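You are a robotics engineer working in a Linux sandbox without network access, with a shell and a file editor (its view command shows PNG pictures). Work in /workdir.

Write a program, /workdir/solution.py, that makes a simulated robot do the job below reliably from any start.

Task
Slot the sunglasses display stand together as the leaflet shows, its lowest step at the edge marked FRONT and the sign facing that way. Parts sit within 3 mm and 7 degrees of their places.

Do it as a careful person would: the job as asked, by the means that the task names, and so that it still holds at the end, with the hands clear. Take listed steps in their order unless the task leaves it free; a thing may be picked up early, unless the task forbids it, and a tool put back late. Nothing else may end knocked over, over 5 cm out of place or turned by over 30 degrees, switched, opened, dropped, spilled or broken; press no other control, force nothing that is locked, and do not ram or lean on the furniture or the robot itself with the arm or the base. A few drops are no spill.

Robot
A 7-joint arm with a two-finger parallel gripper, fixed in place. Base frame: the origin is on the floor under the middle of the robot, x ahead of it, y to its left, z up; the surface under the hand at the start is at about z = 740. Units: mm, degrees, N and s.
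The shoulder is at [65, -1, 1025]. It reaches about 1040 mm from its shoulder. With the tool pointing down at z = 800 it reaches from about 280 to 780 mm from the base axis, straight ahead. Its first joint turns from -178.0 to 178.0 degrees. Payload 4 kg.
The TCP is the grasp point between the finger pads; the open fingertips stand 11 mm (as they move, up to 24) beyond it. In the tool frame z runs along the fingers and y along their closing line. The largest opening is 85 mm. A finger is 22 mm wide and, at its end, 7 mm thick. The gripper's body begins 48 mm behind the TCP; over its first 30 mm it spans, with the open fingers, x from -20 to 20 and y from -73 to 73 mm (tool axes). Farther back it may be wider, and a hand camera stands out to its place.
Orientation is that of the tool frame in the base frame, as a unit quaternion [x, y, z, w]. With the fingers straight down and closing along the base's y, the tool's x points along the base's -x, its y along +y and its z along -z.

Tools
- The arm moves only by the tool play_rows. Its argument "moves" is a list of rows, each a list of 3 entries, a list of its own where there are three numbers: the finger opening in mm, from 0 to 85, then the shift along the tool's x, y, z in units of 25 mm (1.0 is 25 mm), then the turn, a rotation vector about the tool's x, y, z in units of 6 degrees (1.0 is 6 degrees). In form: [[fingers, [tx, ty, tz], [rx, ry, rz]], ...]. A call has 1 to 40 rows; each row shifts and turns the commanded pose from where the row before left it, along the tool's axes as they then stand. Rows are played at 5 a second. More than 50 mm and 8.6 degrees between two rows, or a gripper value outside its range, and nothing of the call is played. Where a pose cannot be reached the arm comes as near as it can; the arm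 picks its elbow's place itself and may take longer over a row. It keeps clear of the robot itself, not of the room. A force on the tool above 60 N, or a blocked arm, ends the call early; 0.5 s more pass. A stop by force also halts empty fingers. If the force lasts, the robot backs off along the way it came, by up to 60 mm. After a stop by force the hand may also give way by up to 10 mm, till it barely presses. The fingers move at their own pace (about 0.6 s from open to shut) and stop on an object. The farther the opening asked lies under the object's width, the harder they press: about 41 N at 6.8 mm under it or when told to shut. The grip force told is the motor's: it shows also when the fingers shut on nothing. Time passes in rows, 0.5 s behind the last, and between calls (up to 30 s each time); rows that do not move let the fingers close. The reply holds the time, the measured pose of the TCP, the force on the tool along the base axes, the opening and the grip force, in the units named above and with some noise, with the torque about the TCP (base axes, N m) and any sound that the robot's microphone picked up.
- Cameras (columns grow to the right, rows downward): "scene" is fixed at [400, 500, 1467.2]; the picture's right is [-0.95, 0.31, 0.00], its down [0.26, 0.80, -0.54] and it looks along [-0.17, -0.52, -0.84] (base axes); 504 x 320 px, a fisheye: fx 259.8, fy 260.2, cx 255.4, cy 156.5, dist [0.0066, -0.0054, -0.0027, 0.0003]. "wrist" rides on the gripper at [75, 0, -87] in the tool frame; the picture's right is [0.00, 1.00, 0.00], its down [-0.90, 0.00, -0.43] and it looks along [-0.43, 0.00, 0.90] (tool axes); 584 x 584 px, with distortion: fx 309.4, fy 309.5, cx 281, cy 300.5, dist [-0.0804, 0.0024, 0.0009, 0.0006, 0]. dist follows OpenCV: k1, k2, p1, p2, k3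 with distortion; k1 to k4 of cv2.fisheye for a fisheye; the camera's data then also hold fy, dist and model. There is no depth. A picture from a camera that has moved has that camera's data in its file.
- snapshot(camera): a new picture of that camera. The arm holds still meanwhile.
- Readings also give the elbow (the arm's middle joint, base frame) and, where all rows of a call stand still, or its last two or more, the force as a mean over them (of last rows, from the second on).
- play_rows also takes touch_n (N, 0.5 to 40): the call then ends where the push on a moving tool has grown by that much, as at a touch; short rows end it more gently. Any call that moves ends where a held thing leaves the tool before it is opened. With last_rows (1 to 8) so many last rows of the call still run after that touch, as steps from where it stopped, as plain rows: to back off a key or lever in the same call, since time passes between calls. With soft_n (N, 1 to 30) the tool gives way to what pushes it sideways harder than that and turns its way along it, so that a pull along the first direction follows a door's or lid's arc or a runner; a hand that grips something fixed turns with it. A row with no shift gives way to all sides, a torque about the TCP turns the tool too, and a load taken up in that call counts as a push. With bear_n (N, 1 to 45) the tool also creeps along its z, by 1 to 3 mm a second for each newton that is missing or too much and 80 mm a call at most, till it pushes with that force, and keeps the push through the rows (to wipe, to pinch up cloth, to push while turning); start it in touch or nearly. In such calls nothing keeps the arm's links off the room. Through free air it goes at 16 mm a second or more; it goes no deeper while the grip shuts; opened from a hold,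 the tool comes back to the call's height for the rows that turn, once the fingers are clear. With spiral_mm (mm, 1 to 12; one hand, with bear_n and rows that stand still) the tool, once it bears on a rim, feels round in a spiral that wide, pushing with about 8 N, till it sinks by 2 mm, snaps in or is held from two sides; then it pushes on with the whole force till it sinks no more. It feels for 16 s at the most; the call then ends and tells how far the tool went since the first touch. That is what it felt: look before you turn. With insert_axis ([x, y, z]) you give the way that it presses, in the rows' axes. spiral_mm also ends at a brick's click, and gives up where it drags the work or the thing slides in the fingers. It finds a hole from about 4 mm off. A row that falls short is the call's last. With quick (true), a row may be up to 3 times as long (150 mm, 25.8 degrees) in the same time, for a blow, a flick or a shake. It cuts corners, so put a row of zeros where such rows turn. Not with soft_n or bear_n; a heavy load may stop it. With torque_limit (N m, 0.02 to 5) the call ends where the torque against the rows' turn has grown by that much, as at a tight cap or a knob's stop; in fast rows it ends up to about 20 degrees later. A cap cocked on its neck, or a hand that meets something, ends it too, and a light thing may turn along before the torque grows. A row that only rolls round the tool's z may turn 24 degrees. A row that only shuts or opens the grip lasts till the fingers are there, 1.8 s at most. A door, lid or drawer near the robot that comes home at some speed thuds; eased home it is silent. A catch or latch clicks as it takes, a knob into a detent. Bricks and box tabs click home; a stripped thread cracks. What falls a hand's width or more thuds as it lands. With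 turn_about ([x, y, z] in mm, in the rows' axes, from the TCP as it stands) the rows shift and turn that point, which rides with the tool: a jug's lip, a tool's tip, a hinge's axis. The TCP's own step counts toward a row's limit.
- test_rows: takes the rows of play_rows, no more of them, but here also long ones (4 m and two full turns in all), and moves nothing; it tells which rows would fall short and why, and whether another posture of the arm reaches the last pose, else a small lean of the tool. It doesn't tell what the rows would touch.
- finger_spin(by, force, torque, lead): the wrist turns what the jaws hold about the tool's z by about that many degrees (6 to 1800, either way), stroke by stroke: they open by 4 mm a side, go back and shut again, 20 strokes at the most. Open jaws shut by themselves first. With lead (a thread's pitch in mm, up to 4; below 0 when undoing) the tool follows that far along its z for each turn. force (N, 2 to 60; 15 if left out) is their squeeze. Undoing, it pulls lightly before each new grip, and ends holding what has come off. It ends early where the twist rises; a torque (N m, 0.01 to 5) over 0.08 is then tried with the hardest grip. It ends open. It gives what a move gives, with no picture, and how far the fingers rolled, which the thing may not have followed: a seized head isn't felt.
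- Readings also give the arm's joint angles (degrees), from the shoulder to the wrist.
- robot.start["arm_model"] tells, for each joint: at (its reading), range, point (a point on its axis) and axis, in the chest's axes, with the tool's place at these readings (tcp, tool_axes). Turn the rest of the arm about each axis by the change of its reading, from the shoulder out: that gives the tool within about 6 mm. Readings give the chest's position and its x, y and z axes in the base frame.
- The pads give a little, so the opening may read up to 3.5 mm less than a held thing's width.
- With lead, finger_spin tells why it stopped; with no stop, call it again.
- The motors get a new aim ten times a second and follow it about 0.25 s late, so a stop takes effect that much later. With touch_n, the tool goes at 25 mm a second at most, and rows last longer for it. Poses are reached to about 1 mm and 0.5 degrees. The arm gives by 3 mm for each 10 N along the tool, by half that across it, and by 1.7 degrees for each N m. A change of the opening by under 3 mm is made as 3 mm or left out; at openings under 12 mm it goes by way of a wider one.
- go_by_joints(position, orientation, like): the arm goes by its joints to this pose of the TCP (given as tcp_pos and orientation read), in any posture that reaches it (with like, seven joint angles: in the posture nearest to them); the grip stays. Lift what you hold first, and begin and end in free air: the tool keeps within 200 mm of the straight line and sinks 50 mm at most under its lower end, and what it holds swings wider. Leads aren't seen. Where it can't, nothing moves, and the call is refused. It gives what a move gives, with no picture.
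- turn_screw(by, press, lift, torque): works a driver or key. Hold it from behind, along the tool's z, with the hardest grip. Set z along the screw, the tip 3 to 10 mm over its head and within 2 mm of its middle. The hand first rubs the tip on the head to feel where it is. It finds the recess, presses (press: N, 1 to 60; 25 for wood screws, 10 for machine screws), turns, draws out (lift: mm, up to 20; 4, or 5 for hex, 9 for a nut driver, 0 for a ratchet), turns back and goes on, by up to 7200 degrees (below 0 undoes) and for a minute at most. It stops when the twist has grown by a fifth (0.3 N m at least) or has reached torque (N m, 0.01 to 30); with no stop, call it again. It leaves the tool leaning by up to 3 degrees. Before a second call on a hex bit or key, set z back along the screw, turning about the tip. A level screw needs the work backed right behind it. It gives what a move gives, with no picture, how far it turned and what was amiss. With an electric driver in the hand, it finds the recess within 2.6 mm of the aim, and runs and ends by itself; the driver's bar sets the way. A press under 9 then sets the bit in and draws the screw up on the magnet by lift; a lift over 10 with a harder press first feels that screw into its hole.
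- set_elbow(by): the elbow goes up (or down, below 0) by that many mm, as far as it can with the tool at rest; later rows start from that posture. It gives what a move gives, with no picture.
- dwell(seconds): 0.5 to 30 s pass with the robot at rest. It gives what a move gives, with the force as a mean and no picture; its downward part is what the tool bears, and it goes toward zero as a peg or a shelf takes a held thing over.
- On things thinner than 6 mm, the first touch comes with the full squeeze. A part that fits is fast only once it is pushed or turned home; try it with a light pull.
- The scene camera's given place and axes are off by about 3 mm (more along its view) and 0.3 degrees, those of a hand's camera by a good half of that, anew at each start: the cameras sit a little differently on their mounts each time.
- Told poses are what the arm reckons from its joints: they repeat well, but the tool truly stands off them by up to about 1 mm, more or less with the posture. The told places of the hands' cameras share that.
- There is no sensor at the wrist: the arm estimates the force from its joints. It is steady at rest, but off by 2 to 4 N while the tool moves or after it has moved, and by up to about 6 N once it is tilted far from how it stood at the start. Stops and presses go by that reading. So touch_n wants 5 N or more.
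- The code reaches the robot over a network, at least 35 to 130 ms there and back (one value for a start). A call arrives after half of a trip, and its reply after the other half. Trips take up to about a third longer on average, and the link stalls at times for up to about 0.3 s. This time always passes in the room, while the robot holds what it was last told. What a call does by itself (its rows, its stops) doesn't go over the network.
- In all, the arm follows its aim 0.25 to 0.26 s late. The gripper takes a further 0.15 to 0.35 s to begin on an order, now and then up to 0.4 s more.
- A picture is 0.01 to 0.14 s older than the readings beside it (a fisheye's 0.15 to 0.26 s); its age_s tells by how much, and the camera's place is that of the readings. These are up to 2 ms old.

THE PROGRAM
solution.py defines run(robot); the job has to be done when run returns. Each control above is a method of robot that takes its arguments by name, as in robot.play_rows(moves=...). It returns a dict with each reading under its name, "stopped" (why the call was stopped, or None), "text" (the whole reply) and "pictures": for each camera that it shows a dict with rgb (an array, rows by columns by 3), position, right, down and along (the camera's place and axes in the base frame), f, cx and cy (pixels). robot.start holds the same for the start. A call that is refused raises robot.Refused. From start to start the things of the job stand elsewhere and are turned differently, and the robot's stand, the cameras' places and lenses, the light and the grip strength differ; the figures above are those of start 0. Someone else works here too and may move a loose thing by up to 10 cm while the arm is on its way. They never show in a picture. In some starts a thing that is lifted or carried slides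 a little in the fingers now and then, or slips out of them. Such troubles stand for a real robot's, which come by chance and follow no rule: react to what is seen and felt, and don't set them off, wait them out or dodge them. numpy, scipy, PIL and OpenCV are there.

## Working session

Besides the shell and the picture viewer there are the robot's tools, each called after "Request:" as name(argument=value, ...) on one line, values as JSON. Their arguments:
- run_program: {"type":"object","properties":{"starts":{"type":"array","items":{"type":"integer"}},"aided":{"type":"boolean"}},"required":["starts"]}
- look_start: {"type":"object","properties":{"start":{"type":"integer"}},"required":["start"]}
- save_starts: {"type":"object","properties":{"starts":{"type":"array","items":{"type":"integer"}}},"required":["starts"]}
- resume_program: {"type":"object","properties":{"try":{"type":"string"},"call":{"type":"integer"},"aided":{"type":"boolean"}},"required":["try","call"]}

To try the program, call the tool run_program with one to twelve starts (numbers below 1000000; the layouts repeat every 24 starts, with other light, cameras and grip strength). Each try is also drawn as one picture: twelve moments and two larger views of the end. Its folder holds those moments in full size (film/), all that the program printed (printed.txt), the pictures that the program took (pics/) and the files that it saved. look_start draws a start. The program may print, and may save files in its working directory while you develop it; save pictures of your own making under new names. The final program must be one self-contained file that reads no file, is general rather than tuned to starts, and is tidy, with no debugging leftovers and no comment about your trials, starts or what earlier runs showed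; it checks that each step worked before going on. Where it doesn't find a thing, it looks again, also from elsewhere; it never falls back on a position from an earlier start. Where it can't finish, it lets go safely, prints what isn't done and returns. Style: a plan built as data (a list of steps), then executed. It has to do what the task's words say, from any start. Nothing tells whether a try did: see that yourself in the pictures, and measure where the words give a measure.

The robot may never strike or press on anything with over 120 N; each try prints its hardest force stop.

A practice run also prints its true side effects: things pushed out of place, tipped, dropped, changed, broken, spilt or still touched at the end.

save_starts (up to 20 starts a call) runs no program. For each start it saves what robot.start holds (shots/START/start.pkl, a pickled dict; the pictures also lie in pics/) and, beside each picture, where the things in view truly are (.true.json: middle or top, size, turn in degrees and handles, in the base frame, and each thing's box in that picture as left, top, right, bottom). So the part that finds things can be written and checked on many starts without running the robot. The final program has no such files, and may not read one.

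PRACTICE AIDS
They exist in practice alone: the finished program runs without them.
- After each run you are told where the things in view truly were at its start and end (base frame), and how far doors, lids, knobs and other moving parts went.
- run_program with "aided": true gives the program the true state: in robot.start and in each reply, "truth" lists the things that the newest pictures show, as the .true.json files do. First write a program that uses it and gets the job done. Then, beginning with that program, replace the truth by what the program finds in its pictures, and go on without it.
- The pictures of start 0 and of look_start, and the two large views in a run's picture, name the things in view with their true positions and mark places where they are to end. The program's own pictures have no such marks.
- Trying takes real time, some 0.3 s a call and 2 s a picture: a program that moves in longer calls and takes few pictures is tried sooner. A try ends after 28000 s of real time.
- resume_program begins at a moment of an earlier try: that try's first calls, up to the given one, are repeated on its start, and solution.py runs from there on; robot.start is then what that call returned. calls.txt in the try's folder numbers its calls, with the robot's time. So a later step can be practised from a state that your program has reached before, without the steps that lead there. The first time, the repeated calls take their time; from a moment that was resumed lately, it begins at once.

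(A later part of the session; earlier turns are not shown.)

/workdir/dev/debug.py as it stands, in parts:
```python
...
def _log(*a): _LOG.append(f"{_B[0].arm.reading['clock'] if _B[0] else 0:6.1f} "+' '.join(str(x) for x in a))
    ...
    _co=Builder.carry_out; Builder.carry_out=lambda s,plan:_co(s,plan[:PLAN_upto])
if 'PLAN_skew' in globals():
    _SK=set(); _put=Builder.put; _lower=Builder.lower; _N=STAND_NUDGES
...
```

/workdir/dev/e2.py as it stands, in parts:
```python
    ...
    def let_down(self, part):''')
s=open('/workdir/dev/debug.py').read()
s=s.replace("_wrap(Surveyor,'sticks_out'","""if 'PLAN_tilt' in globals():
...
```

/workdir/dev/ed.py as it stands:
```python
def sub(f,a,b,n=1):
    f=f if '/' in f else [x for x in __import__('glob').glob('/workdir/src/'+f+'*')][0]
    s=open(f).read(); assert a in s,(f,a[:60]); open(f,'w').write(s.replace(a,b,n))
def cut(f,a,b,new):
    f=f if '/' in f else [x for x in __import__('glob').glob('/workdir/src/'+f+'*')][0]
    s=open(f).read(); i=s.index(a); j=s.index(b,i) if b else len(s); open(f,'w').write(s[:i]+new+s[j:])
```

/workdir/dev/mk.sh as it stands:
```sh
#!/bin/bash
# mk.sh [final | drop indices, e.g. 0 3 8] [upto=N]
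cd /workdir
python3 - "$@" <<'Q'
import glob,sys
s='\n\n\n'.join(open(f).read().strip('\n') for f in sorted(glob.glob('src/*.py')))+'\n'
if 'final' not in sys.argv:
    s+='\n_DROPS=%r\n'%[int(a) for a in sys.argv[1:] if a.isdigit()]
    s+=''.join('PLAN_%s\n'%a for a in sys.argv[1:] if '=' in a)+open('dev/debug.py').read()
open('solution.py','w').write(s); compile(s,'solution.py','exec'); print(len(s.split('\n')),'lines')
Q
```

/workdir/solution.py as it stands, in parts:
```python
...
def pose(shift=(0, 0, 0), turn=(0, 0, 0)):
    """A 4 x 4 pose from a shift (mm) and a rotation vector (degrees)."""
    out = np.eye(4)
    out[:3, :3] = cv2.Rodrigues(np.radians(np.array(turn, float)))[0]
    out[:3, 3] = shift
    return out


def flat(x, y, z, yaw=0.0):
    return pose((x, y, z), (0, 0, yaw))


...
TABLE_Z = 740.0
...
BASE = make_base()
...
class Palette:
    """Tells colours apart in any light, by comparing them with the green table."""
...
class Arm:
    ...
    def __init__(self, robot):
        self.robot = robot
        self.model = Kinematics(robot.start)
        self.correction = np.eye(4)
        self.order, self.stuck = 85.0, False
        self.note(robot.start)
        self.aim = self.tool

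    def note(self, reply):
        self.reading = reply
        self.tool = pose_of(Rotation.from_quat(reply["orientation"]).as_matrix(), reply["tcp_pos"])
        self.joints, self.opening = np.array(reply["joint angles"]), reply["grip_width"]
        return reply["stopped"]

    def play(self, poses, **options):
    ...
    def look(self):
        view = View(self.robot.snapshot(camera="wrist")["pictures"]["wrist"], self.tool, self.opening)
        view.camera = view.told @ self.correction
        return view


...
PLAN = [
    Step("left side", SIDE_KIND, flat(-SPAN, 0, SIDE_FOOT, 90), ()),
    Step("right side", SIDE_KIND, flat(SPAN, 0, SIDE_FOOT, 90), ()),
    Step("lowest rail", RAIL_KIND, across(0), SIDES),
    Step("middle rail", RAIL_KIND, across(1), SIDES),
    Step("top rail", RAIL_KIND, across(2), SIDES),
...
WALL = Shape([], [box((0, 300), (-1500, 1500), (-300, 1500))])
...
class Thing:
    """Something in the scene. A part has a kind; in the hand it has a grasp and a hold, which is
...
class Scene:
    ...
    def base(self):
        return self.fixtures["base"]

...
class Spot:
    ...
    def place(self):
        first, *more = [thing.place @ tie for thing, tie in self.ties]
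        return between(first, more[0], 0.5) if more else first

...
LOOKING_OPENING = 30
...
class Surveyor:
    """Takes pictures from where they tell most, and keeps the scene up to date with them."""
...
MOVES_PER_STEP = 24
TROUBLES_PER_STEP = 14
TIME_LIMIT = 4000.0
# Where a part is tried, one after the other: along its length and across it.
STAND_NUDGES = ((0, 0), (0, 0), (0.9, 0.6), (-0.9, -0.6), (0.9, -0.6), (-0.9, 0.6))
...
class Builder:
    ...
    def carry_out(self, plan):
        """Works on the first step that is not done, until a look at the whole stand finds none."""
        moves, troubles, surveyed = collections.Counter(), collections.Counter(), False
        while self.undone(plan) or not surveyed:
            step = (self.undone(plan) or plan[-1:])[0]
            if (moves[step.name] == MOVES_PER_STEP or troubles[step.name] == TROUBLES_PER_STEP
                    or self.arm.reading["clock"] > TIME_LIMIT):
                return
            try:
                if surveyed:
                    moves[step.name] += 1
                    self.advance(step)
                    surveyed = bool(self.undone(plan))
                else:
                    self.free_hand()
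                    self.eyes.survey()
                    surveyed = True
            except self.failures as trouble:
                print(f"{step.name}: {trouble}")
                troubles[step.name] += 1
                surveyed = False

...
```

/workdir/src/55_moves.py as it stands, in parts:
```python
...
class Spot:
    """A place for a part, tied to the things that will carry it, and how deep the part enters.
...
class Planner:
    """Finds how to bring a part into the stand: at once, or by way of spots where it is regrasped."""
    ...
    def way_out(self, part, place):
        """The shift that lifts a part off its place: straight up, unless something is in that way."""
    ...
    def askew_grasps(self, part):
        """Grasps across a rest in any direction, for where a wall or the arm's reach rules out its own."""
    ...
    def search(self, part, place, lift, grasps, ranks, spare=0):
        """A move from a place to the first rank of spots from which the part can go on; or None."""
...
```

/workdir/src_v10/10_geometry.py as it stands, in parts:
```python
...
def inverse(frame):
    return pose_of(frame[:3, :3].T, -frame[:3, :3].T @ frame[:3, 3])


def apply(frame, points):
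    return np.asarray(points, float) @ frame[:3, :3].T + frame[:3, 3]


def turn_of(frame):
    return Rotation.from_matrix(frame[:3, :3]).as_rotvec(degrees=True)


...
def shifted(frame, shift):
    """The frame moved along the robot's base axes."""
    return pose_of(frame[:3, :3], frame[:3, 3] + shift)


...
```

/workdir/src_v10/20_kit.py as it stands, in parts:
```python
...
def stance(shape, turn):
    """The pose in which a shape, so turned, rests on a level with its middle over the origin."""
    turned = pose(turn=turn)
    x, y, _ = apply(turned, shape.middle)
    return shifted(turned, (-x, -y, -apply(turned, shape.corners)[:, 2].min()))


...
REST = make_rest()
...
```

```bash
cd /workdir; grep -v "fit hold\|  text" runs/051_start285/log.txt | cut -c1-230 | head -60
```

```text
 858.1   grip 30 -> 29.2 0.2
 860.5   swing find_table [0.8 0.5] [ 32.  -1.  -9. 102.  -0.  64.   0.] 
 860.5 look#0 find_table<survey<carry_out
 860.5   fit find_base BASE 1 [ 0.92 -2.9   0.    0.    0.    0.42] 281 0.52 0.47 BAD
 871.5   went 1 [ 176.  252. 1044.] q [  59.   14.  -31.  100.   21.   93. -153.] w 29.2
 871.5 look#1 look_at<survey<carry_out
 877.1   went 1 [ 494.  179. 1071.] q [ 14.  15. -20.  88.  19.  69. -56.] w 29.2
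 877.1 look#2 look_at<survey<carry_out
 880.9   went 1 [ 740.   82. 1046.] q [  1.  34. -10.  66.   8.  54.  -6.] w 29.2
 880.9 look#3 look_at<survey<carry_out
 880.9   fit find_base BASE 1 [ 1.59 -3.    0.    0.    0.   -0.05] 607 0.29 0.27 BAD
 880.9   fit find_base BASE 1 [ 1.17 -1.88  0.    0.    0.   -2.49] 590 0.56 0.4 BAD
 880.9   fit find_fixtures SIDE_BOARD 1 [ 2.21  5.26  0.    0.    0.   -0.1 ] 485 0.45 0.27 ok
 880.9   fit spot_in_holder SIGN 1 [14.28 -2.8   0.   -0.99  0.    1.2 ] 335 0.15 0.09 BAD
 880.9   fit spot_in_holder SIDE 1 [-1.86 -1.5   0.   -0.18  0.    0.61] 270 0.16 0.07 BAD
 880.9   fit spot_in_holder SIDE 1 [-16.3    0.2    0.    -0.09   0.    -0.01] 284 0.2 0.16 BAD
 880.9   fit spot_in_holder SIDE 1 [ 3.5  -2.02  0.   -0.27  0.    0.57] 87 0.24 0.21 BAD
 880.9   fit spot_in_holder SIDE 1 [-2.87 -0.28  0.   -0.03  0.    0.  ] 78 0.3 0.3 BAD
 888.0   play glide<reach<follow 1 stopped in row 1: the force on the tool passed its limit at 65 N (the  z 897.1 aim 874.0 F [-2.1, 2.0, -0.4] w 43.6 0.1 []
 888.0 TROUBLE reach<follow<travel<calibrate a move was stopped in row 1: the force on the tool passed its limit at 65 N (the readings are from after the stop); the commanded pose is now the measured one
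 888.8   grip 30 -> 30.4 0.1
 888.8 unwinding [ 22.  36.  10.  84.  -7.  56. -84.]
 890.0   swing unwind [0.7 0.2] [ 17.  32.   1.  80.   0.  63. -89.] 
 890.0 UNWOUND [ 17.  32.   1.  80.   0.  63. -89.]
 894.5   went 1 [ 247.  208. 1071.] q [  52.    5.   -8.   99.   11.   89. -141.] w 30.4
 894.5 look#4 look_at<survey<carry_out
 898.6   went 1 [ 508.  203. 1071.] q [ 30.  20.  -4.  80.  16.  75. -70.] w 30.4
 898.6 look#5 look_at<survey<carry_out
 901.1   went 1 [ 720.  152. 1030.] q [ 20.  34.  -2.  71.  26.  52. -50.] w 30.4
 901.1 look#6 look_at<survey<carry_out
 901.1   fit find_base BASE 1 [ 1.24 -1.46  0.    0.    0.   -2.53] 590 0.54 0.4 BAD
 901.1   fit find_base BASE 1 [ 1.27 -1.47  0.    0.    0.   -2.55] 591 0.54 0.4 BAD
 901.1   fit find_fixtures SIDE_BOARD 1 [-1.22  1.88  0.    0.    0.   -0.17] 447 0.42 0.39 ok
 901.1   fit spot_in_holder SIGN 1 [-5.28 -0.2   0.    0.5   0.    0.24] 217 0.12 0.11 BAD
 901.1   fit spot_in_holder SIDE 1 [-1.12 -2.52  0.    2.5   0.   -0.56] 368 0.1 0.1 BAD
 901.1   fit spot_in_holder SIDE 1 [-2.11 -1.49  0.   -0.69  0.   -0.77] 363 0.09 0.07 BAD
 901.1   fit spot_in_holder SIDE 1 [ 0.47 -0.67  0.   -0.17  0.    1.54] 247 0.11 0.04 BAD
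 901.1   fit spot_in_holder SIDE 1 [ 1.38  1.84  0.   -1.63  0.   -0.82] 306 0.12 0.06 BAD
 907.1   play glide<reach<follow 1 stopped in row 1: the force on the tool passed its limit at 63 N (the  z 898.4 aim 874.0 F [-1.7, 2.1, -0.6] w 30.8 0.1 []
 907.1 TROUBLE reach<follow<travel<calibrate a move was stopped in row 1: the force on the tool passed its limit at 63 N (the readings are from after the stop); the commanded pose is now the measured one
 907.9   grip 30 -> 30.0 0.1
 907.9 unwinding [ 17.  36.   1.  84.  -1.  56. -89.]
 909.2   swing unwind [0.7 0.2] [ 17.  32.   2.  79.  -1.  64. -89.] 
 909.2 UNWOUND [ 17.  32.   2.  79.  -1.  64. -89.]
 913.6   went 1 [ 275.  189. 1077.] q [  48.    4.   -1.   98.    7.   88. -148.] w 30.0
 913.6 look#7 look_at<survey<carry_out
 917.7   went 1 [ 519.  218. 1071.] q [ 33.  24.  -3.  73.  17.  80. -81.] w 30.0
 917.7 look#8 look_at<survey<carry_out
 920.2   went 1 [ 754.  153. 1048.] q [ 17.  43.  -6.  48.  22.  70. -45.] w 30.0
 920.2 look#9 look_at<survey<carry_out
 920.2   fit find_base BASE 1 [ 1.42 -0.65  0.    0.    0.   -2.35] 608 0.54 0.38 BAD
 920.2   fit find_base BASE 1 [-2.29 -0.46  0.    0.    0.   -2.4 ] 610 0.54 0.38 BAD
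 920.2   fit find_fixtures SIDE_BOARD 1 [-4.24  0.84  0.    0.    0.    0.16] 223 0.55 0.53 ok
 920.2   fit spot_in_holder SIGN 1 [ 0.18  0.73  0.   -0.01  0.    0.02] 106 0.15 0.13 BAD
 920.2   fit spot_in_holder SIDE 1 [-0.9  -1.38  0.    0.46  0.   -0.11] 266 0.1 0.06 BAD
 920.2   fit spot_in_holder SIDE 1 [-9.68  0.35  0.    0.06  0.    0.01] 137 0.23 0.16 BAD
 920.2   fit spot_in_holder SIDE 1 [0.17 0.67 0.   1.48 0.   0.06] 184 0.13 0.07 BAD
 920.2   fit spot_in_holder SIDE 1 [-9.73  6.13  0.    0.76  0.   -1.33] 144 0.12 0.07 BAD
 926.3   play glide<reach<follow 1 stopped in row 1: the force on the tool passed its limit at 64 N (the  z 898.0 aim 874.0 F [-1.4, 1.1, 0.6] w 44.4 0.0 []
 926.3 TROUBLE reach<follow<travel<calibrate a move was stopped in row 1: the force on the tool passed its limit at 64 N (the readings are from after the stop); the commanded pose is now the measured one
```

View /workdir/runs/051_start285/film.png

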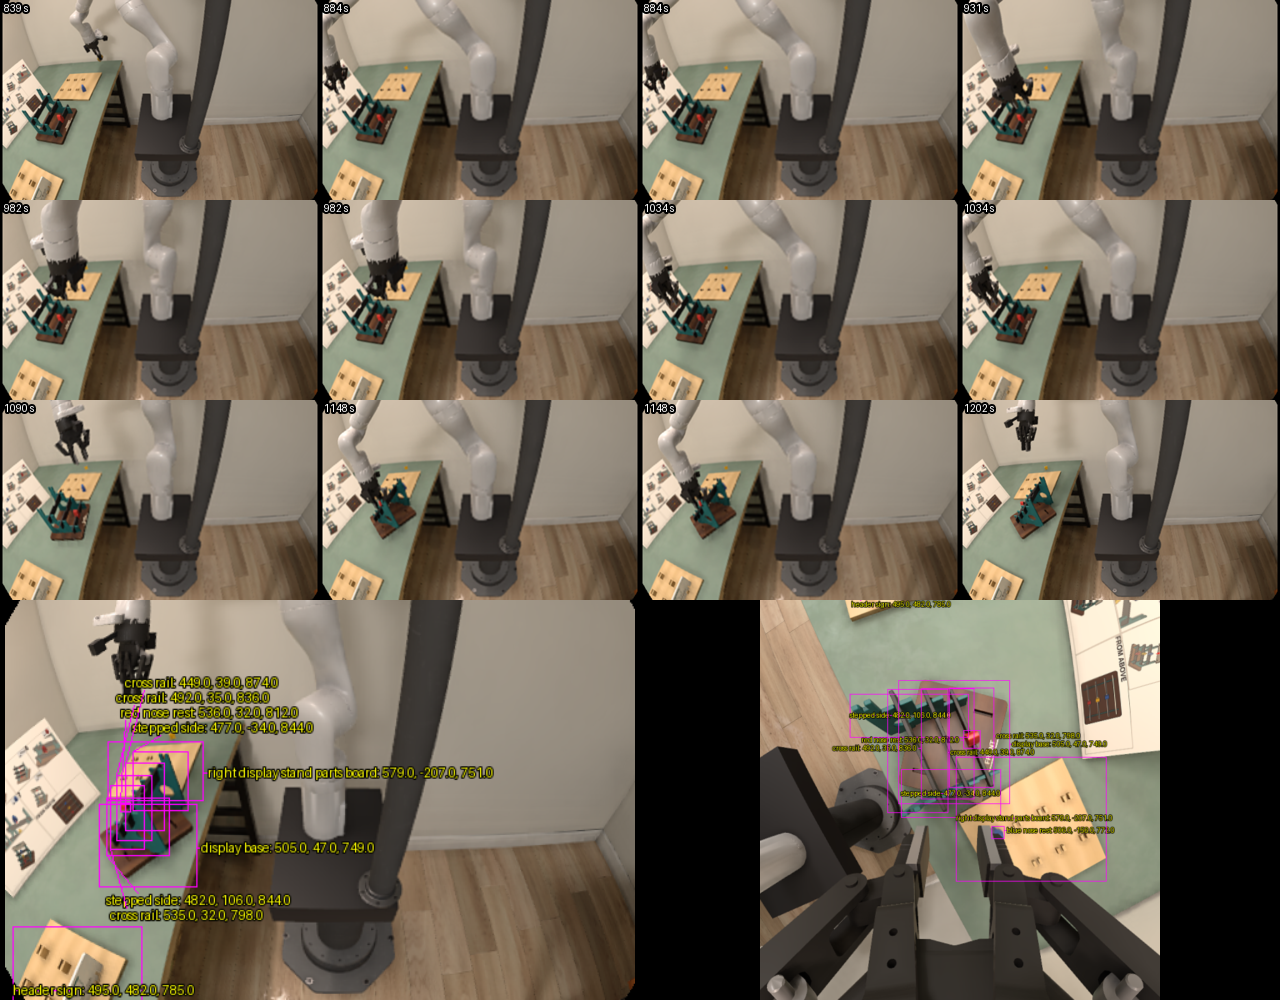

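```bash
cd /workdir; sed -n '/def calibrate/,/^    def [a-z_]*(self/p' src/60_survey.py | head -50; grep -n "^PLAN = " -A14 src/45_plan.py; grep -h "passed its limit\|blocked" runs/0[34]*/printed.txt | cut -c1-110 | sed 's/[0-9]\+/N/g' | sort | uniq -c
```

```text
    def calibrate(self):
        """Finds how the camera sits on the hand, and FRONT, from three views of the base."""
        base, views = self.scene.base, []
        bearing = self.arm.model.bearing(base.middle)
        for yaw in bearing + np.array([-85, 0, 85]):
            self.travel(hand_pose(base.middle + 125 * Z - 40 * heading(yaw), yaw))
            views.append(self.arm.look())

        def moved(values):
            return base.place @ pose(values[:3], values[3] * Z)

        def model(values):
            return [inverse(view.told @ pose(values[4:7], values[7:])) @ moved(values) for view in views]

        match = align([(view, BASE, self.hiders(view, base)) for view in views], model,
                      (3, 3, 0.2, 1, 2, 2, 2, 0.2, 0.2, 0.2))
        if match.share < 0.75:
            raise Trouble("the base is not where it was")
        base.place, self.arm.correction = moved(match.values), pose(match.values[4:7], match.values[7:])
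        label = np.array([(x, y, BASE_TOP) for x in range(-34, 35, 2) for y in range(-84, -60, 2)])
        base.place = max((base.place, base.place @ HALF_TURN), key=lambda place: sum(
            self.palette.share(view, apply(place, label), "white") for view in views))
        self.calibrated = True

    # ---- the loose parts

    def spot_in_holder(self, kind, place, views):
88:PLAN = [
89-    Step("left side", SIDE_KIND, flat(-SPAN, 0, SIDE_FOOT, 90), ()),
90-    Step("right side", SIDE_KIND, flat(SPAN, 0, SIDE_FOOT, 90), ()),
91-    Step("lowest rail", RAIL_KIND, across(0), SIDES),
92-    Step("middle rail", RAIL_KIND, across(1), SIDES),
93-    Step("top rail", RAIL_KIND, across(2), SIDES),
94-    Step("red nose rest", REST_KINDS[0], across(0) @ ON_SEAT, ("lowest rail",)),
95-    Step("yellow nose rest", REST_KINDS[1], across(1) @ ON_SEAT, ("middle rail",)),
96-    Step("blue nose rest", REST_KINDS[2], across(2) @ ON_SEAT, ("top rail",)),
97-    Step("sign", SIGN_KIND, across(3), SIDES),
98-]
      1 left side: a move was stopped in row N: the arm was blocked (hand on something outside); the commanded pose is
      1 top rail: a move was stopped in row N: the force on the tool passed its limit at N N (the readings are from a
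      1 yellow nose rest: a move was stopped in row N: the arm was blocked; the commanded pose is now the measured on
```

```bash
cd /workdir/dev; cat > e_knock.py <<'EOF'
from ed import *
sub('40','''        self.order, self.stuck = 85.0, False
''','''        self.order, self.stuck, self.knocks = 85.0, False, 0
''')
sub('40','''reply["grip_width"]
        return reply["stopped"]''','''reply["grip_width"]
        self.knocks += "passed its limit" in (reply["stopped"] or "")
        return reply["stopped"]''')
sub('70','''TROUBLES_PER_STEP = 14
''','''TROUBLES_PER_STEP = 14
KNOCK_LIMIT = 3
''')
sub('70','''                    or self.arm.reading["clock"] > TIME_LIMIT):''','''                    or self.arm.knocks >= KNOCK_LIMIT or self.arm.reading["clock"] > TIME_LIMIT):''')
EOF
python3 e_knock.py
python3 - <<'EOF'
s=open('/workdir/dev/debug.py').read()
s=s.replace("if 'PLAN_skew' in globals():",'''if 'PLAN_seed' in globals():
    def _seeded(self):
        x,y,yaw,n=PLAN_seed; sc,arm=self.scene,self.arm; arm.order=LOOKING_OPENING
        self.palette=Palette(arm.look()); sc.fixtures['base']=Thing(BASE,flat(x,y,TABLE_Z,yaw)); sc.table_frame=sc.base.place
        for st in PLAN[:n]:
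            t=Thing(st.kind.shape,sc.base.place@st.place,st.kind); t.step=st; sc.built[st.name]=t
        sc.table_extent=np.array([[-595.,-227],[597,514]]); sc.fixtures['wall']=Thing(WALL,sc.table_frame@pose(X*587)); self.calibrated=True
    Surveyor.find_table=_seeded
if 'PLAN_skew' in globals():''',1)
open('/workdir/dev/debug.py','w').write(s)
EOF
cd ..; dev/mk.sh "seed=(579,105,-90,6)"; grep -n "^PLAN_seed" solution.py;  awk 'length>110 {print FILENAME": "FNR}' src/*.py
```

```text
2645 lines
2504:PLAN_seed=(579,105,-90,6)
```

Request:
resume_program(try="049_start285", call=619)

```text
start 285: the program ran to its end; ended at 1492 s after 468 calls; force stops 0; side effects: none; picture: runs/052_start285/film.png
truly, at the start (base frame, mm): stepped side middle [578.0, 469.0, 838.0], turned 171.0 degrees; stepped side middle [657.0, 456.0, 838.0], turned 171.0 degrees; cross rail middle [553.0, -196.0, 767.0], turned -90.0 degrees; red nose rest middle [519.0, -294.0, 772.0], turned 76.0 degrees; cross rail middle [611.0, -196.0, 767.0], turned -90.0 degrees; yellow nose rest middle [378.0, -273.0, 750.0], turned 162.0 degrees; cross rail middle [669.0, -196.0, 767.0], turned -90.0 degrees; blue nose rest middle [503.0, -141.0, 772.0], turned -143.0 degrees; header sign middle [495.0, 483.0, 785.0], turned -99.0 degrees; display base middle [579.0, 105.0, 749.0], turned -90.0 degrees; left display stand parts board middle [574.0, 470.0, 757.0], turned -99.0 degrees
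truly, at the end (base frame, mm): stepped side middle [580.0, 35.0, 832.0], turned -90.0 degrees; stepped side middle [579.0, 175.0, 832.0], turned -90.0 degrees; cross rail middle [523.0, 105.0, 786.0], turned 90.0 degrees; red nose rest middle [523.0, 105.0, 801.0], turned -90.0 degrees; cross rail middle [567.0, 105.0, 824.0], turned 90.0 degrees; yellow nose rest middle [567.0, 105.0, 839.0], turned -89.0 degrees; cross rail middle [610.0, 105.0, 862.0], turned -90.0 degrees; blue nose rest middle [611.0, 105.0, 877.0], turned 91.0 degrees; header sign middle [645.0, 105.0, 922.0], turned -90.0 degrees; display base middle [579.0, 105.0, 749.0], turned -90.0 degrees; right display stand parts board middle [573.0, -196.0, 751.0], turned -90.0 degrees
The stand is built.
```

```bash
cd /workdir; grep "transfer\|TROUBLE\|DONE\|grip\|settle\|took\|LEANT" runs/052_start285/log.txt | cut -c1-200 | head -44
```

```text
 858.1   grip 30 -> 29.2 0.1
 919.7   settle yellow nose rest True [ 592.8 -391.3  752.6] up [-0.95  0.   -0.32]
 919.7 transfer yellow nose rest lean [16. -0.] > [16. -0.] w 20 29 tcp in part [-16.  -0.   6.] lift [ 0.  0. 32.] to table [ 415. -246.  757.] up [-0.9  0.  -0.3]
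 922.5   grip 29 -> 29.2 0.0
 926.4   took True
 931.4   grip 0 -> 20.0 39.6
 952.3   grip 29 -> 29.2 0.0
 972.0   settle yellow nose rest True [ 400.7 -257.   753.7] up [-0.95  0.01 -0.32]
 972.0 transfer yellow nose rest lean [-44.  -0.] > [51.  0.] w 20 29 tcp in part [-17.   0.  25.] lift [ 0.  0. 32.] to table [ 463. -373.  742.] up [-0.2  0.   1. ]
 974.0   grip 29 -> 29.2 0.1
 991.6   took False
1020.8   settle yellow nose rest True [ 398.5 -257.4  755.4] up [-0.95  0.01 -0.3 ]
1020.8 transfer yellow nose rest lean [-43.  -1.] > [51.  0.] w 20 29 tcp in part [-17.   0.  25.] lift [ 0.  0. 32.] to table [ 463. -373.  742.] up [-0.2  0.   1. ]
1022.8   grip 29 -> 29.2 0.1
1035.9   took False
1067.3   settle yellow nose rest True [ 398.7 -257.5  753.4] up [-0.91  0.03 -0.42]
1067.3 transfer yellow nose rest lean [-40.  -2.] > [61.  0.] w 20 29 tcp in part [-18.   0.  22.] lift [ 0.  0. 32.] to table [ 521. -371.  742.] up [-0.2  0.   1. ]
1069.3   grip 29 -> 29.2 0.1
1081.8   took True
1086.6   grip 0 -> 20.0 39.7
1117.4   grip 29 -> 29.2 0.1
1142.8   settle yellow nose rest True [ 521.  -371.7  762.3] up [ 0.01 -0.    1.  ]
1142.8 transfer yellow nose rest lean [11. -0.] > [12.  0.] w 20 30 tcp in part [ 4. -0. 46.] lift [ 0.  0. 32.] to stand [566. 105. 819.] up [0. 0. 1.]
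1144.6   grip 30 -> 29.2 0.1
1163.7   took True
1168.5   grip 0 -> 19.6 39.8
1204.9   grip 30 -> 30.4 0.1
1212.8 DONE yellow nose rest
1244.8   settle blue nose rest True [ 502.1 -142.5  773.3] up [-0.    0.01  1.  ]
1244.8 transfer blue nose rest lean [12. -0.] > [12.  0.] w 20 30 tcp in part [-4.  0. 46.] lift [ 0.  0. 32.] to stand [611. 104. 857.] up [0. 0. 1.]
1246.5   grip 30 -> 30.4 0.0
1270.2   took True
1275.0   grip 0 -> 19.6 39.8
1301.8   grip 30 -> 30.4 0.1
1309.6 DONE blue nose rest
1341.7   settle sign False [495.7 481.6 783.4] up [0.   0.01 1.  ]
1349.0   settle sign True [495.7 481.5 783.5] up [0.   0.01 1.  ]
1349.0   slow settle_plate 4.1
1349.0 transfer sign lean [6. 0.] > [6. 0.] w 6 18 tcp in part [ 1. -0. 61.] lift [ 0.  0. 32.] to stand [645. 104. 889.] up [0. 0. 1.]
1354.4   grip 18 -> 18.4 0.0
1366.1   took True
1370.9   grip 0 -> 6.0 38.4
1447.6   grip 18 -> 18.0 0.1
1454.2 DONE sign
```

```bash
cd /workdir; awk '$4=="snapshot" && $1>620 && $1<720' runs/049_start285/calls.txt | tr '\n' ';'
```

```text
622 859.7 s snapshot;627 865.1 s snapshot;635 881.2 s snapshot;638 885.6 s snapshot;647 897.7 s snapshot;655 908.8 s snapshot;666 925.5 s snapshot;668 928.9 s snapshot;670 931.6 s snapshot;682 953.4 s snapshot;697 976.7 s snapshot;705 986.7 s snapshot;710 992.9 s snapshot;715 1002.3 s snapshot;718 1007.0 s snapshot;
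```

Request:
resume_program(try="049_start285", call=627)

```text
start 285: the program ran to its end; ended at 1388 s after 376 calls; force stops 0; side effects: none; picture: runs/053_start285/film.png
truly, at the start (base frame, mm): stepped side middle [578.0, 469.0, 838.0], turned 171.0 degrees; stepped side middle [657.0, 456.0, 838.0], turned 171.0 degrees; cross rail middle [553.0, -196.0, 767.0], turned -90.0 degrees; red nose rest middle [519.0, -294.0, 772.0], turned 76.0 degrees; cross rail middle [611.0, -196.0, 767.0], turned -90.0 degrees; yellow nose rest middle [378.0, -273.0, 750.0], turned 162.0 degrees; cross rail middle [669.0, -196.0, 767.0], turned -90.0 degrees; blue nose rest middle [503.0, -141.0, 772.0], turned -143.0 degrees; header sign middle [495.0, 483.0, 785.0], turned -99.0 degrees; display base middle [579.0, 105.0, 749.0], turned -90.0 degrees; left display stand parts board middle [574.0, 470.0, 757.0], turned -99.0 degrees
truly, at the end (base frame, mm): stepped side middle [579.0, 35.0, 832.0], turned -90.0 degrees; stepped side middle [579.0, 175.0, 832.0], turned -90.0 degrees; cross rail middle [523.0, 105.0, 786.0], turned 90.0 degrees; red nose rest middle [523.0, 105.0, 801.0], turned -90.0 degrees; cross rail middle [566.0, 105.0, 824.0], turned 90.0 degrees; yellow nose rest middle [566.0, 104.0, 839.0], turned -89.0 degrees; cross rail middle [610.0, 105.0, 862.0], turned -90.0 degrees; blue nose rest middle [610.0, 105.0, 877.0], turned -90.0 degrees; header sign middle [645.0, 105.0, 922.0], turned -90.0 degrees; display base middle [579.0, 105.0, 749.0], turned -90.0 degrees; right display stand parts board middle [573.0, -196.0, 751.0], turned -90.0 degrees
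The stand is built.
```

```bash
cd /workdir; grep "transfer\|TROUBLE\|DONE\|grip\|settle\|took\|LEANT" runs/053_start285/log.txt | cut -c1-200 | head -14
```

```text
 866.8   grip 30 -> 29.2 0.1
 989.9   settle red nose rest True [523.5 104.5 801. ] up [ 0. -0.  1.]
1003.8 DONE red nose rest
1026.0   settle yellow nose rest True [ 592.9 -392.3  749.9] up [-0.95 -0.   -0.32]
1026.0 transfer yellow nose rest lean [16.  0.] > [16. -0.] w 20 29 tcp in part [-16.  -0.   6.] lift [ 0.  0. 32.] to table [ 415. -246.  757.] up [-0.9  0.  -0.3]
1028.7   grip 29 -> 29.2 0.0
1045.7   took True
1050.5   grip 0 -> 20.0 39.4
1070.6   grip 29 -> 29.2 0.1
1082.6   settle yellow nose rest True [ 398.5 -255.4  750.5] up [-0.95  0.   -0.33]
1082.6 transfer yellow nose rest lean [-44.  -0.] > [51.  0.] w 20 29 tcp in part [-19.   0.  26.] lift [ 0.  0. 32.] to table [ 491. -371.  742.] up [-0.2  0.   1. ]
1084.6   grip 29 -> 29.2 0.1
1101.2   took True
1106.1   grip 0 -> 20.0 39.5
```

```bash
cd /workdir; python3 - <<'EOF'
s=open('/workdir/dev/debug.py').read()
s=s.replace("if 'PLAN_skew' in globals():",'''if 'PLAN_wall' in globals():
    _WN=[PLAN_wall]; _tr=Planner.transfer
    def _walled(self,part,step):
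        sc=self.scene; q=apply(inverse(sc.table_frame),part.middle)
        if part.shape is REST and _WN[0] and q[0]<530:
            lift=self.way_out(part,part.place); table=sc.fixtures['table']; wall=sc.fixtures['wall']; was=wall.place
            wall.place=shifted(was,5*sc.table_frame[:3,0])
            try:
                for _ in range(8):
                    r=self.random; pt=apply(sc.table_frame,(r.uniform(560,574),r.uniform(-120,110),0))
                    spots=[Spot([(table,inverse(table.place)@flat(*pt,yaw)@shifted(stance(REST,turn_of(part.place)),12*Z))]) for yaw in range(0,360,15)]
                    for sp in spots: sp.rough=True
                    gs=[g for g in self.askew_grasps(part) if g.width>(30 if not part.upright else 24)]
                    if t:=self.search(part,part.place,lift,gs,[lambda:spots]):
                        _WN[0]-=1; _log('TO WALL',q.round(),'w',round(t.grasp.width),'up',part.place[2,:3]); return t
            finally: wall.place=was
        t=_tr(self,part,step)
        if part.shape is REST and t: _log('FETCH',q.round(),'w',round(t.grasp.width,1),'rough' if t.spot.rough else '')
        return t
    Planner.transfer=_walled
if 'PLAN_skew' in globals():''',1)
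open('/workdir/dev/debug.py','w').write(s)
EOF
dev/mk.sh "seed=(579,105,-90,6)" wall=7 upto=7
```

```text
2667 lines
```

Request:
resume_program(try="049_start285", call=619)

```text
start 285: the program ran to its end; ended at 2274 s after 942 calls; force stops 0; side effects: none; picture: runs/054_start285/film.png
truly, at the start (base frame, mm): stepped side middle [578.0, 469.0, 838.0], turned 171.0 degrees; stepped side middle [657.0, 456.0, 838.0], turned 171.0 degrees; cross rail middle [553.0, -196.0, 767.0], turned -90.0 degrees; red nose rest middle [519.0, -294.0, 772.0], turned 76.0 degrees; cross rail middle [611.0, -196.0, 767.0], turned -90.0 degrees; yellow nose rest middle [378.0, -273.0, 750.0], turned 162.0 degrees; cross rail middle [669.0, -196.0, 767.0], turned -90.0 degrees; blue nose rest middle [503.0, -141.0, 772.0], turned -143.0 degrees; header sign middle [495.0, 483.0, 785.0], turned -99.0 degrees; display base middle [579.0, 105.0, 749.0], turned -90.0 degrees; left display stand parts board middle [574.0, 470.0, 757.0], turned -99.0 degrees
truly, at the end (base frame, mm): stepped side middle [580.0, 35.0, 832.0], turned -90.0 degrees; stepped side middle [579.0, 175.0, 832.0], turned -90.0 degrees; cross rail middle [523.0, 105.0, 786.0], turned 90.0 degrees; red nose rest middle [523.0, 105.0, 801.0], turned -90.0 degrees; cross rail middle [567.0, 105.0, 824.0], turned 90.0 degrees; yellow nose rest middle [567.0, 104.0, 839.0], turned -89.0 degrees; cross rail middle [611.0, 105.0, 862.0], turned -90.0 degrees; blue nose rest middle [503.0, -141.0, 772.0], turned -143.0 degrees; header sign middle [495.0, 482.0, 785.0], turned -99.0 degrees; right display stand parts board middle [573.0, -196.0, 751.0], turned -90.0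 degrees; display base middle [579.0, 105.0, 749.0], turned -90.0 degrees
yellow nose rest: a move was stopped in row 4: the held thing left the tool; the commanded pose is now the measured one
yellow nose rest: a move was stopped in row 4: the held thing left the tool; the commanded pose is now the measured one
yellow nose rest: a move was stopped in row 5: the held thing left the tool; the commanded pose is now the measured one
Not done: blue nose rest, sign
```

```bash
cd /workdir; grep "TO WALL\|FETCH\|TROUBLE\|DONE\|grip 0\|no transfer\|took False\|LEANT\|CRASH" runs/054_start285/log.txt | cut -c1-150 | head -70
```

```text
 990.8 DONE red nose rest
1007.9 TO WALL [497.  14.  10.] w 37 up [-0.95 -0.   -0.32]
1029.6   grip 0 -> 20.0 40.0
1057.0 FETCH [566. -59.  10.] w 20 
1075.5   took False
1093.3 FETCH [566. -59.  10.] w 20 
1112.0   took False
1130.9 FETCH [569. -59.  11.] w 20 
1147.6   grip 0 -> 20.0 39.5
1152.7 TROUBLE reach<follow<travel<aim_at a move was stopped in row 4: the held thing left the tool; the commanded pose is now the measured one
1240.9 TO WALL [ 492. -120.   10.] w 40 up [-0.95 -0.   -0.32]
1255.3   grip 0 -> 20.0 39.8
1293.9 FETCH [567. -35.  10.] w 20 
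1318.2   grip 0 -> 20.0 39.8
1328.2 TROUBLE reach<follow<travel<aim_at a move was stopped in row 4: the held thing left the tool; the commanded pose is now the measured one
1379.3 TO WALL [ 373. -176.   12.] w 35 up [-0.95 -0.01 -0.32]
1392.5   grip 0 -> 20.0 39.4
1437.7 FETCH [568. -68.   9.] w 20 
1448.8   grip 0 -> 20.0 40.2
1498.5 TO WALL [ 475. -122.   22.] w 25 up [0. 0. 1.]
1515.4   grip 0 -> 20.0 39.5
1544.0 FETCH [562.  81.  20.] w 20 
1560.4   grip 0 -> 20.0 39.6
1598.4 TO WALL [480. -59.  20.] w 25 up [0. 0. 1.]
1612.7   grip 0 -> 20.0 39.6
1650.0 FETCH [567. -95.  20.] w 20 
1671.0   took False
1684.3 TO WALL [514. -11.  20.] w 27 up [ 0. -0.  1.]
1698.1   grip 0 -> 20.4 39.1
1734.8 FETCH [577. -25.  20.] w 20 
1769.1   grip 0 -> 20.0 40.0
1809.8 TO WALL [ 481. -119.   20.] w 25 up [-0. -0.  1.]
1821.4   grip 0 -> 20.0 39.8
1858.5 FETCH [559. 103.  20.] w 20 
1892.5   grip 0 -> 20.0 39.8
1898.5 TROUBLE reach<follow<travel<aim_at a move was stopped in row 5: the held thing left the tool; the commanded pose is now the measured one
2086.8 DONE red nose rest
2105.7 FETCH [463.  34.  10.] w 20 
2118.6   grip 0 -> 20.0 40.4
2177.6 FETCH [-207. -152.   22.] w 20 
2206.0   grip 0 -> 19.6 40.2
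2244.4 DONE yellow nose rest
```

```bash
cd /workdir; dev/mk.sh final; grep -n "PLAN_\|pickle\|open(\|truth" solution.py; awk 'length>110' solution.py | wc -l; python3 -c "import solution"; cp solution.py final_v11.py; cp -r src src_v11; diff final_v10.py final_v11.py
```

```text
2502 lines
0
935c935
<         self.order, self.stuck = 85.0, False
---
>         self.order, self.stuck, self.knocks = 85.0, False, 0
942a943
>         self.knocks += "passed its limit" in (reply["stopped"] or "")
1605a1607,1616
>     def askew_grasps(self, part):
>         """Grasps across a rest in any direction, for where a wall or the arm's reach rules out its own."""
>         corners = apply(part.place, part.shape.corners)
>         for yaw, lean, along in itertools.product(range(0, 360, 15), (0, -20, 20, -35, 35, 50), (0, -6, 6)):
>             ground = flat(*part.middle[:2], corners[:, 2].min(), yaw)
>             low, high = np.percentile(apply(inverse(ground), corners)[:, 1], (0, 100))
>             tip = (along, (low + high) / 2, 3 + 11 * abs(np.sin(np.radians(lean))))
>             tool = ground @ hand_pose(tip, 0, lean) @ pose(-fingertip(20) * Z)
>             yield Grasp(inverse(part.place) @ tool, high - low, high - low + 10, 10 + high - low + abs(along))
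> 
1638,1639c1649,1650
<         return self.search(part, place, lift, grasps + list(self.rough_grasps(part)),
<                            [lambda: self.rough_spots(part, place)])
---
>         grasps = [*grasps, *self.rough_grasps(part), *(self.askew_grasps(part) if part.shape is REST else ())]
>         return self.search(part, place, lift, grasps, [lambda: self.rough_spots(part, place)])
2172a2184
> KNOCK_LIMIT = 3
2201c2213
<                     or self.arm.reading["clock"] > TIME_LIMIT):
---
>                     or self.arm.knocks >= KNOCK_LIMIT or self.arm.reading["clock"] > TIME_LIMIT):
```

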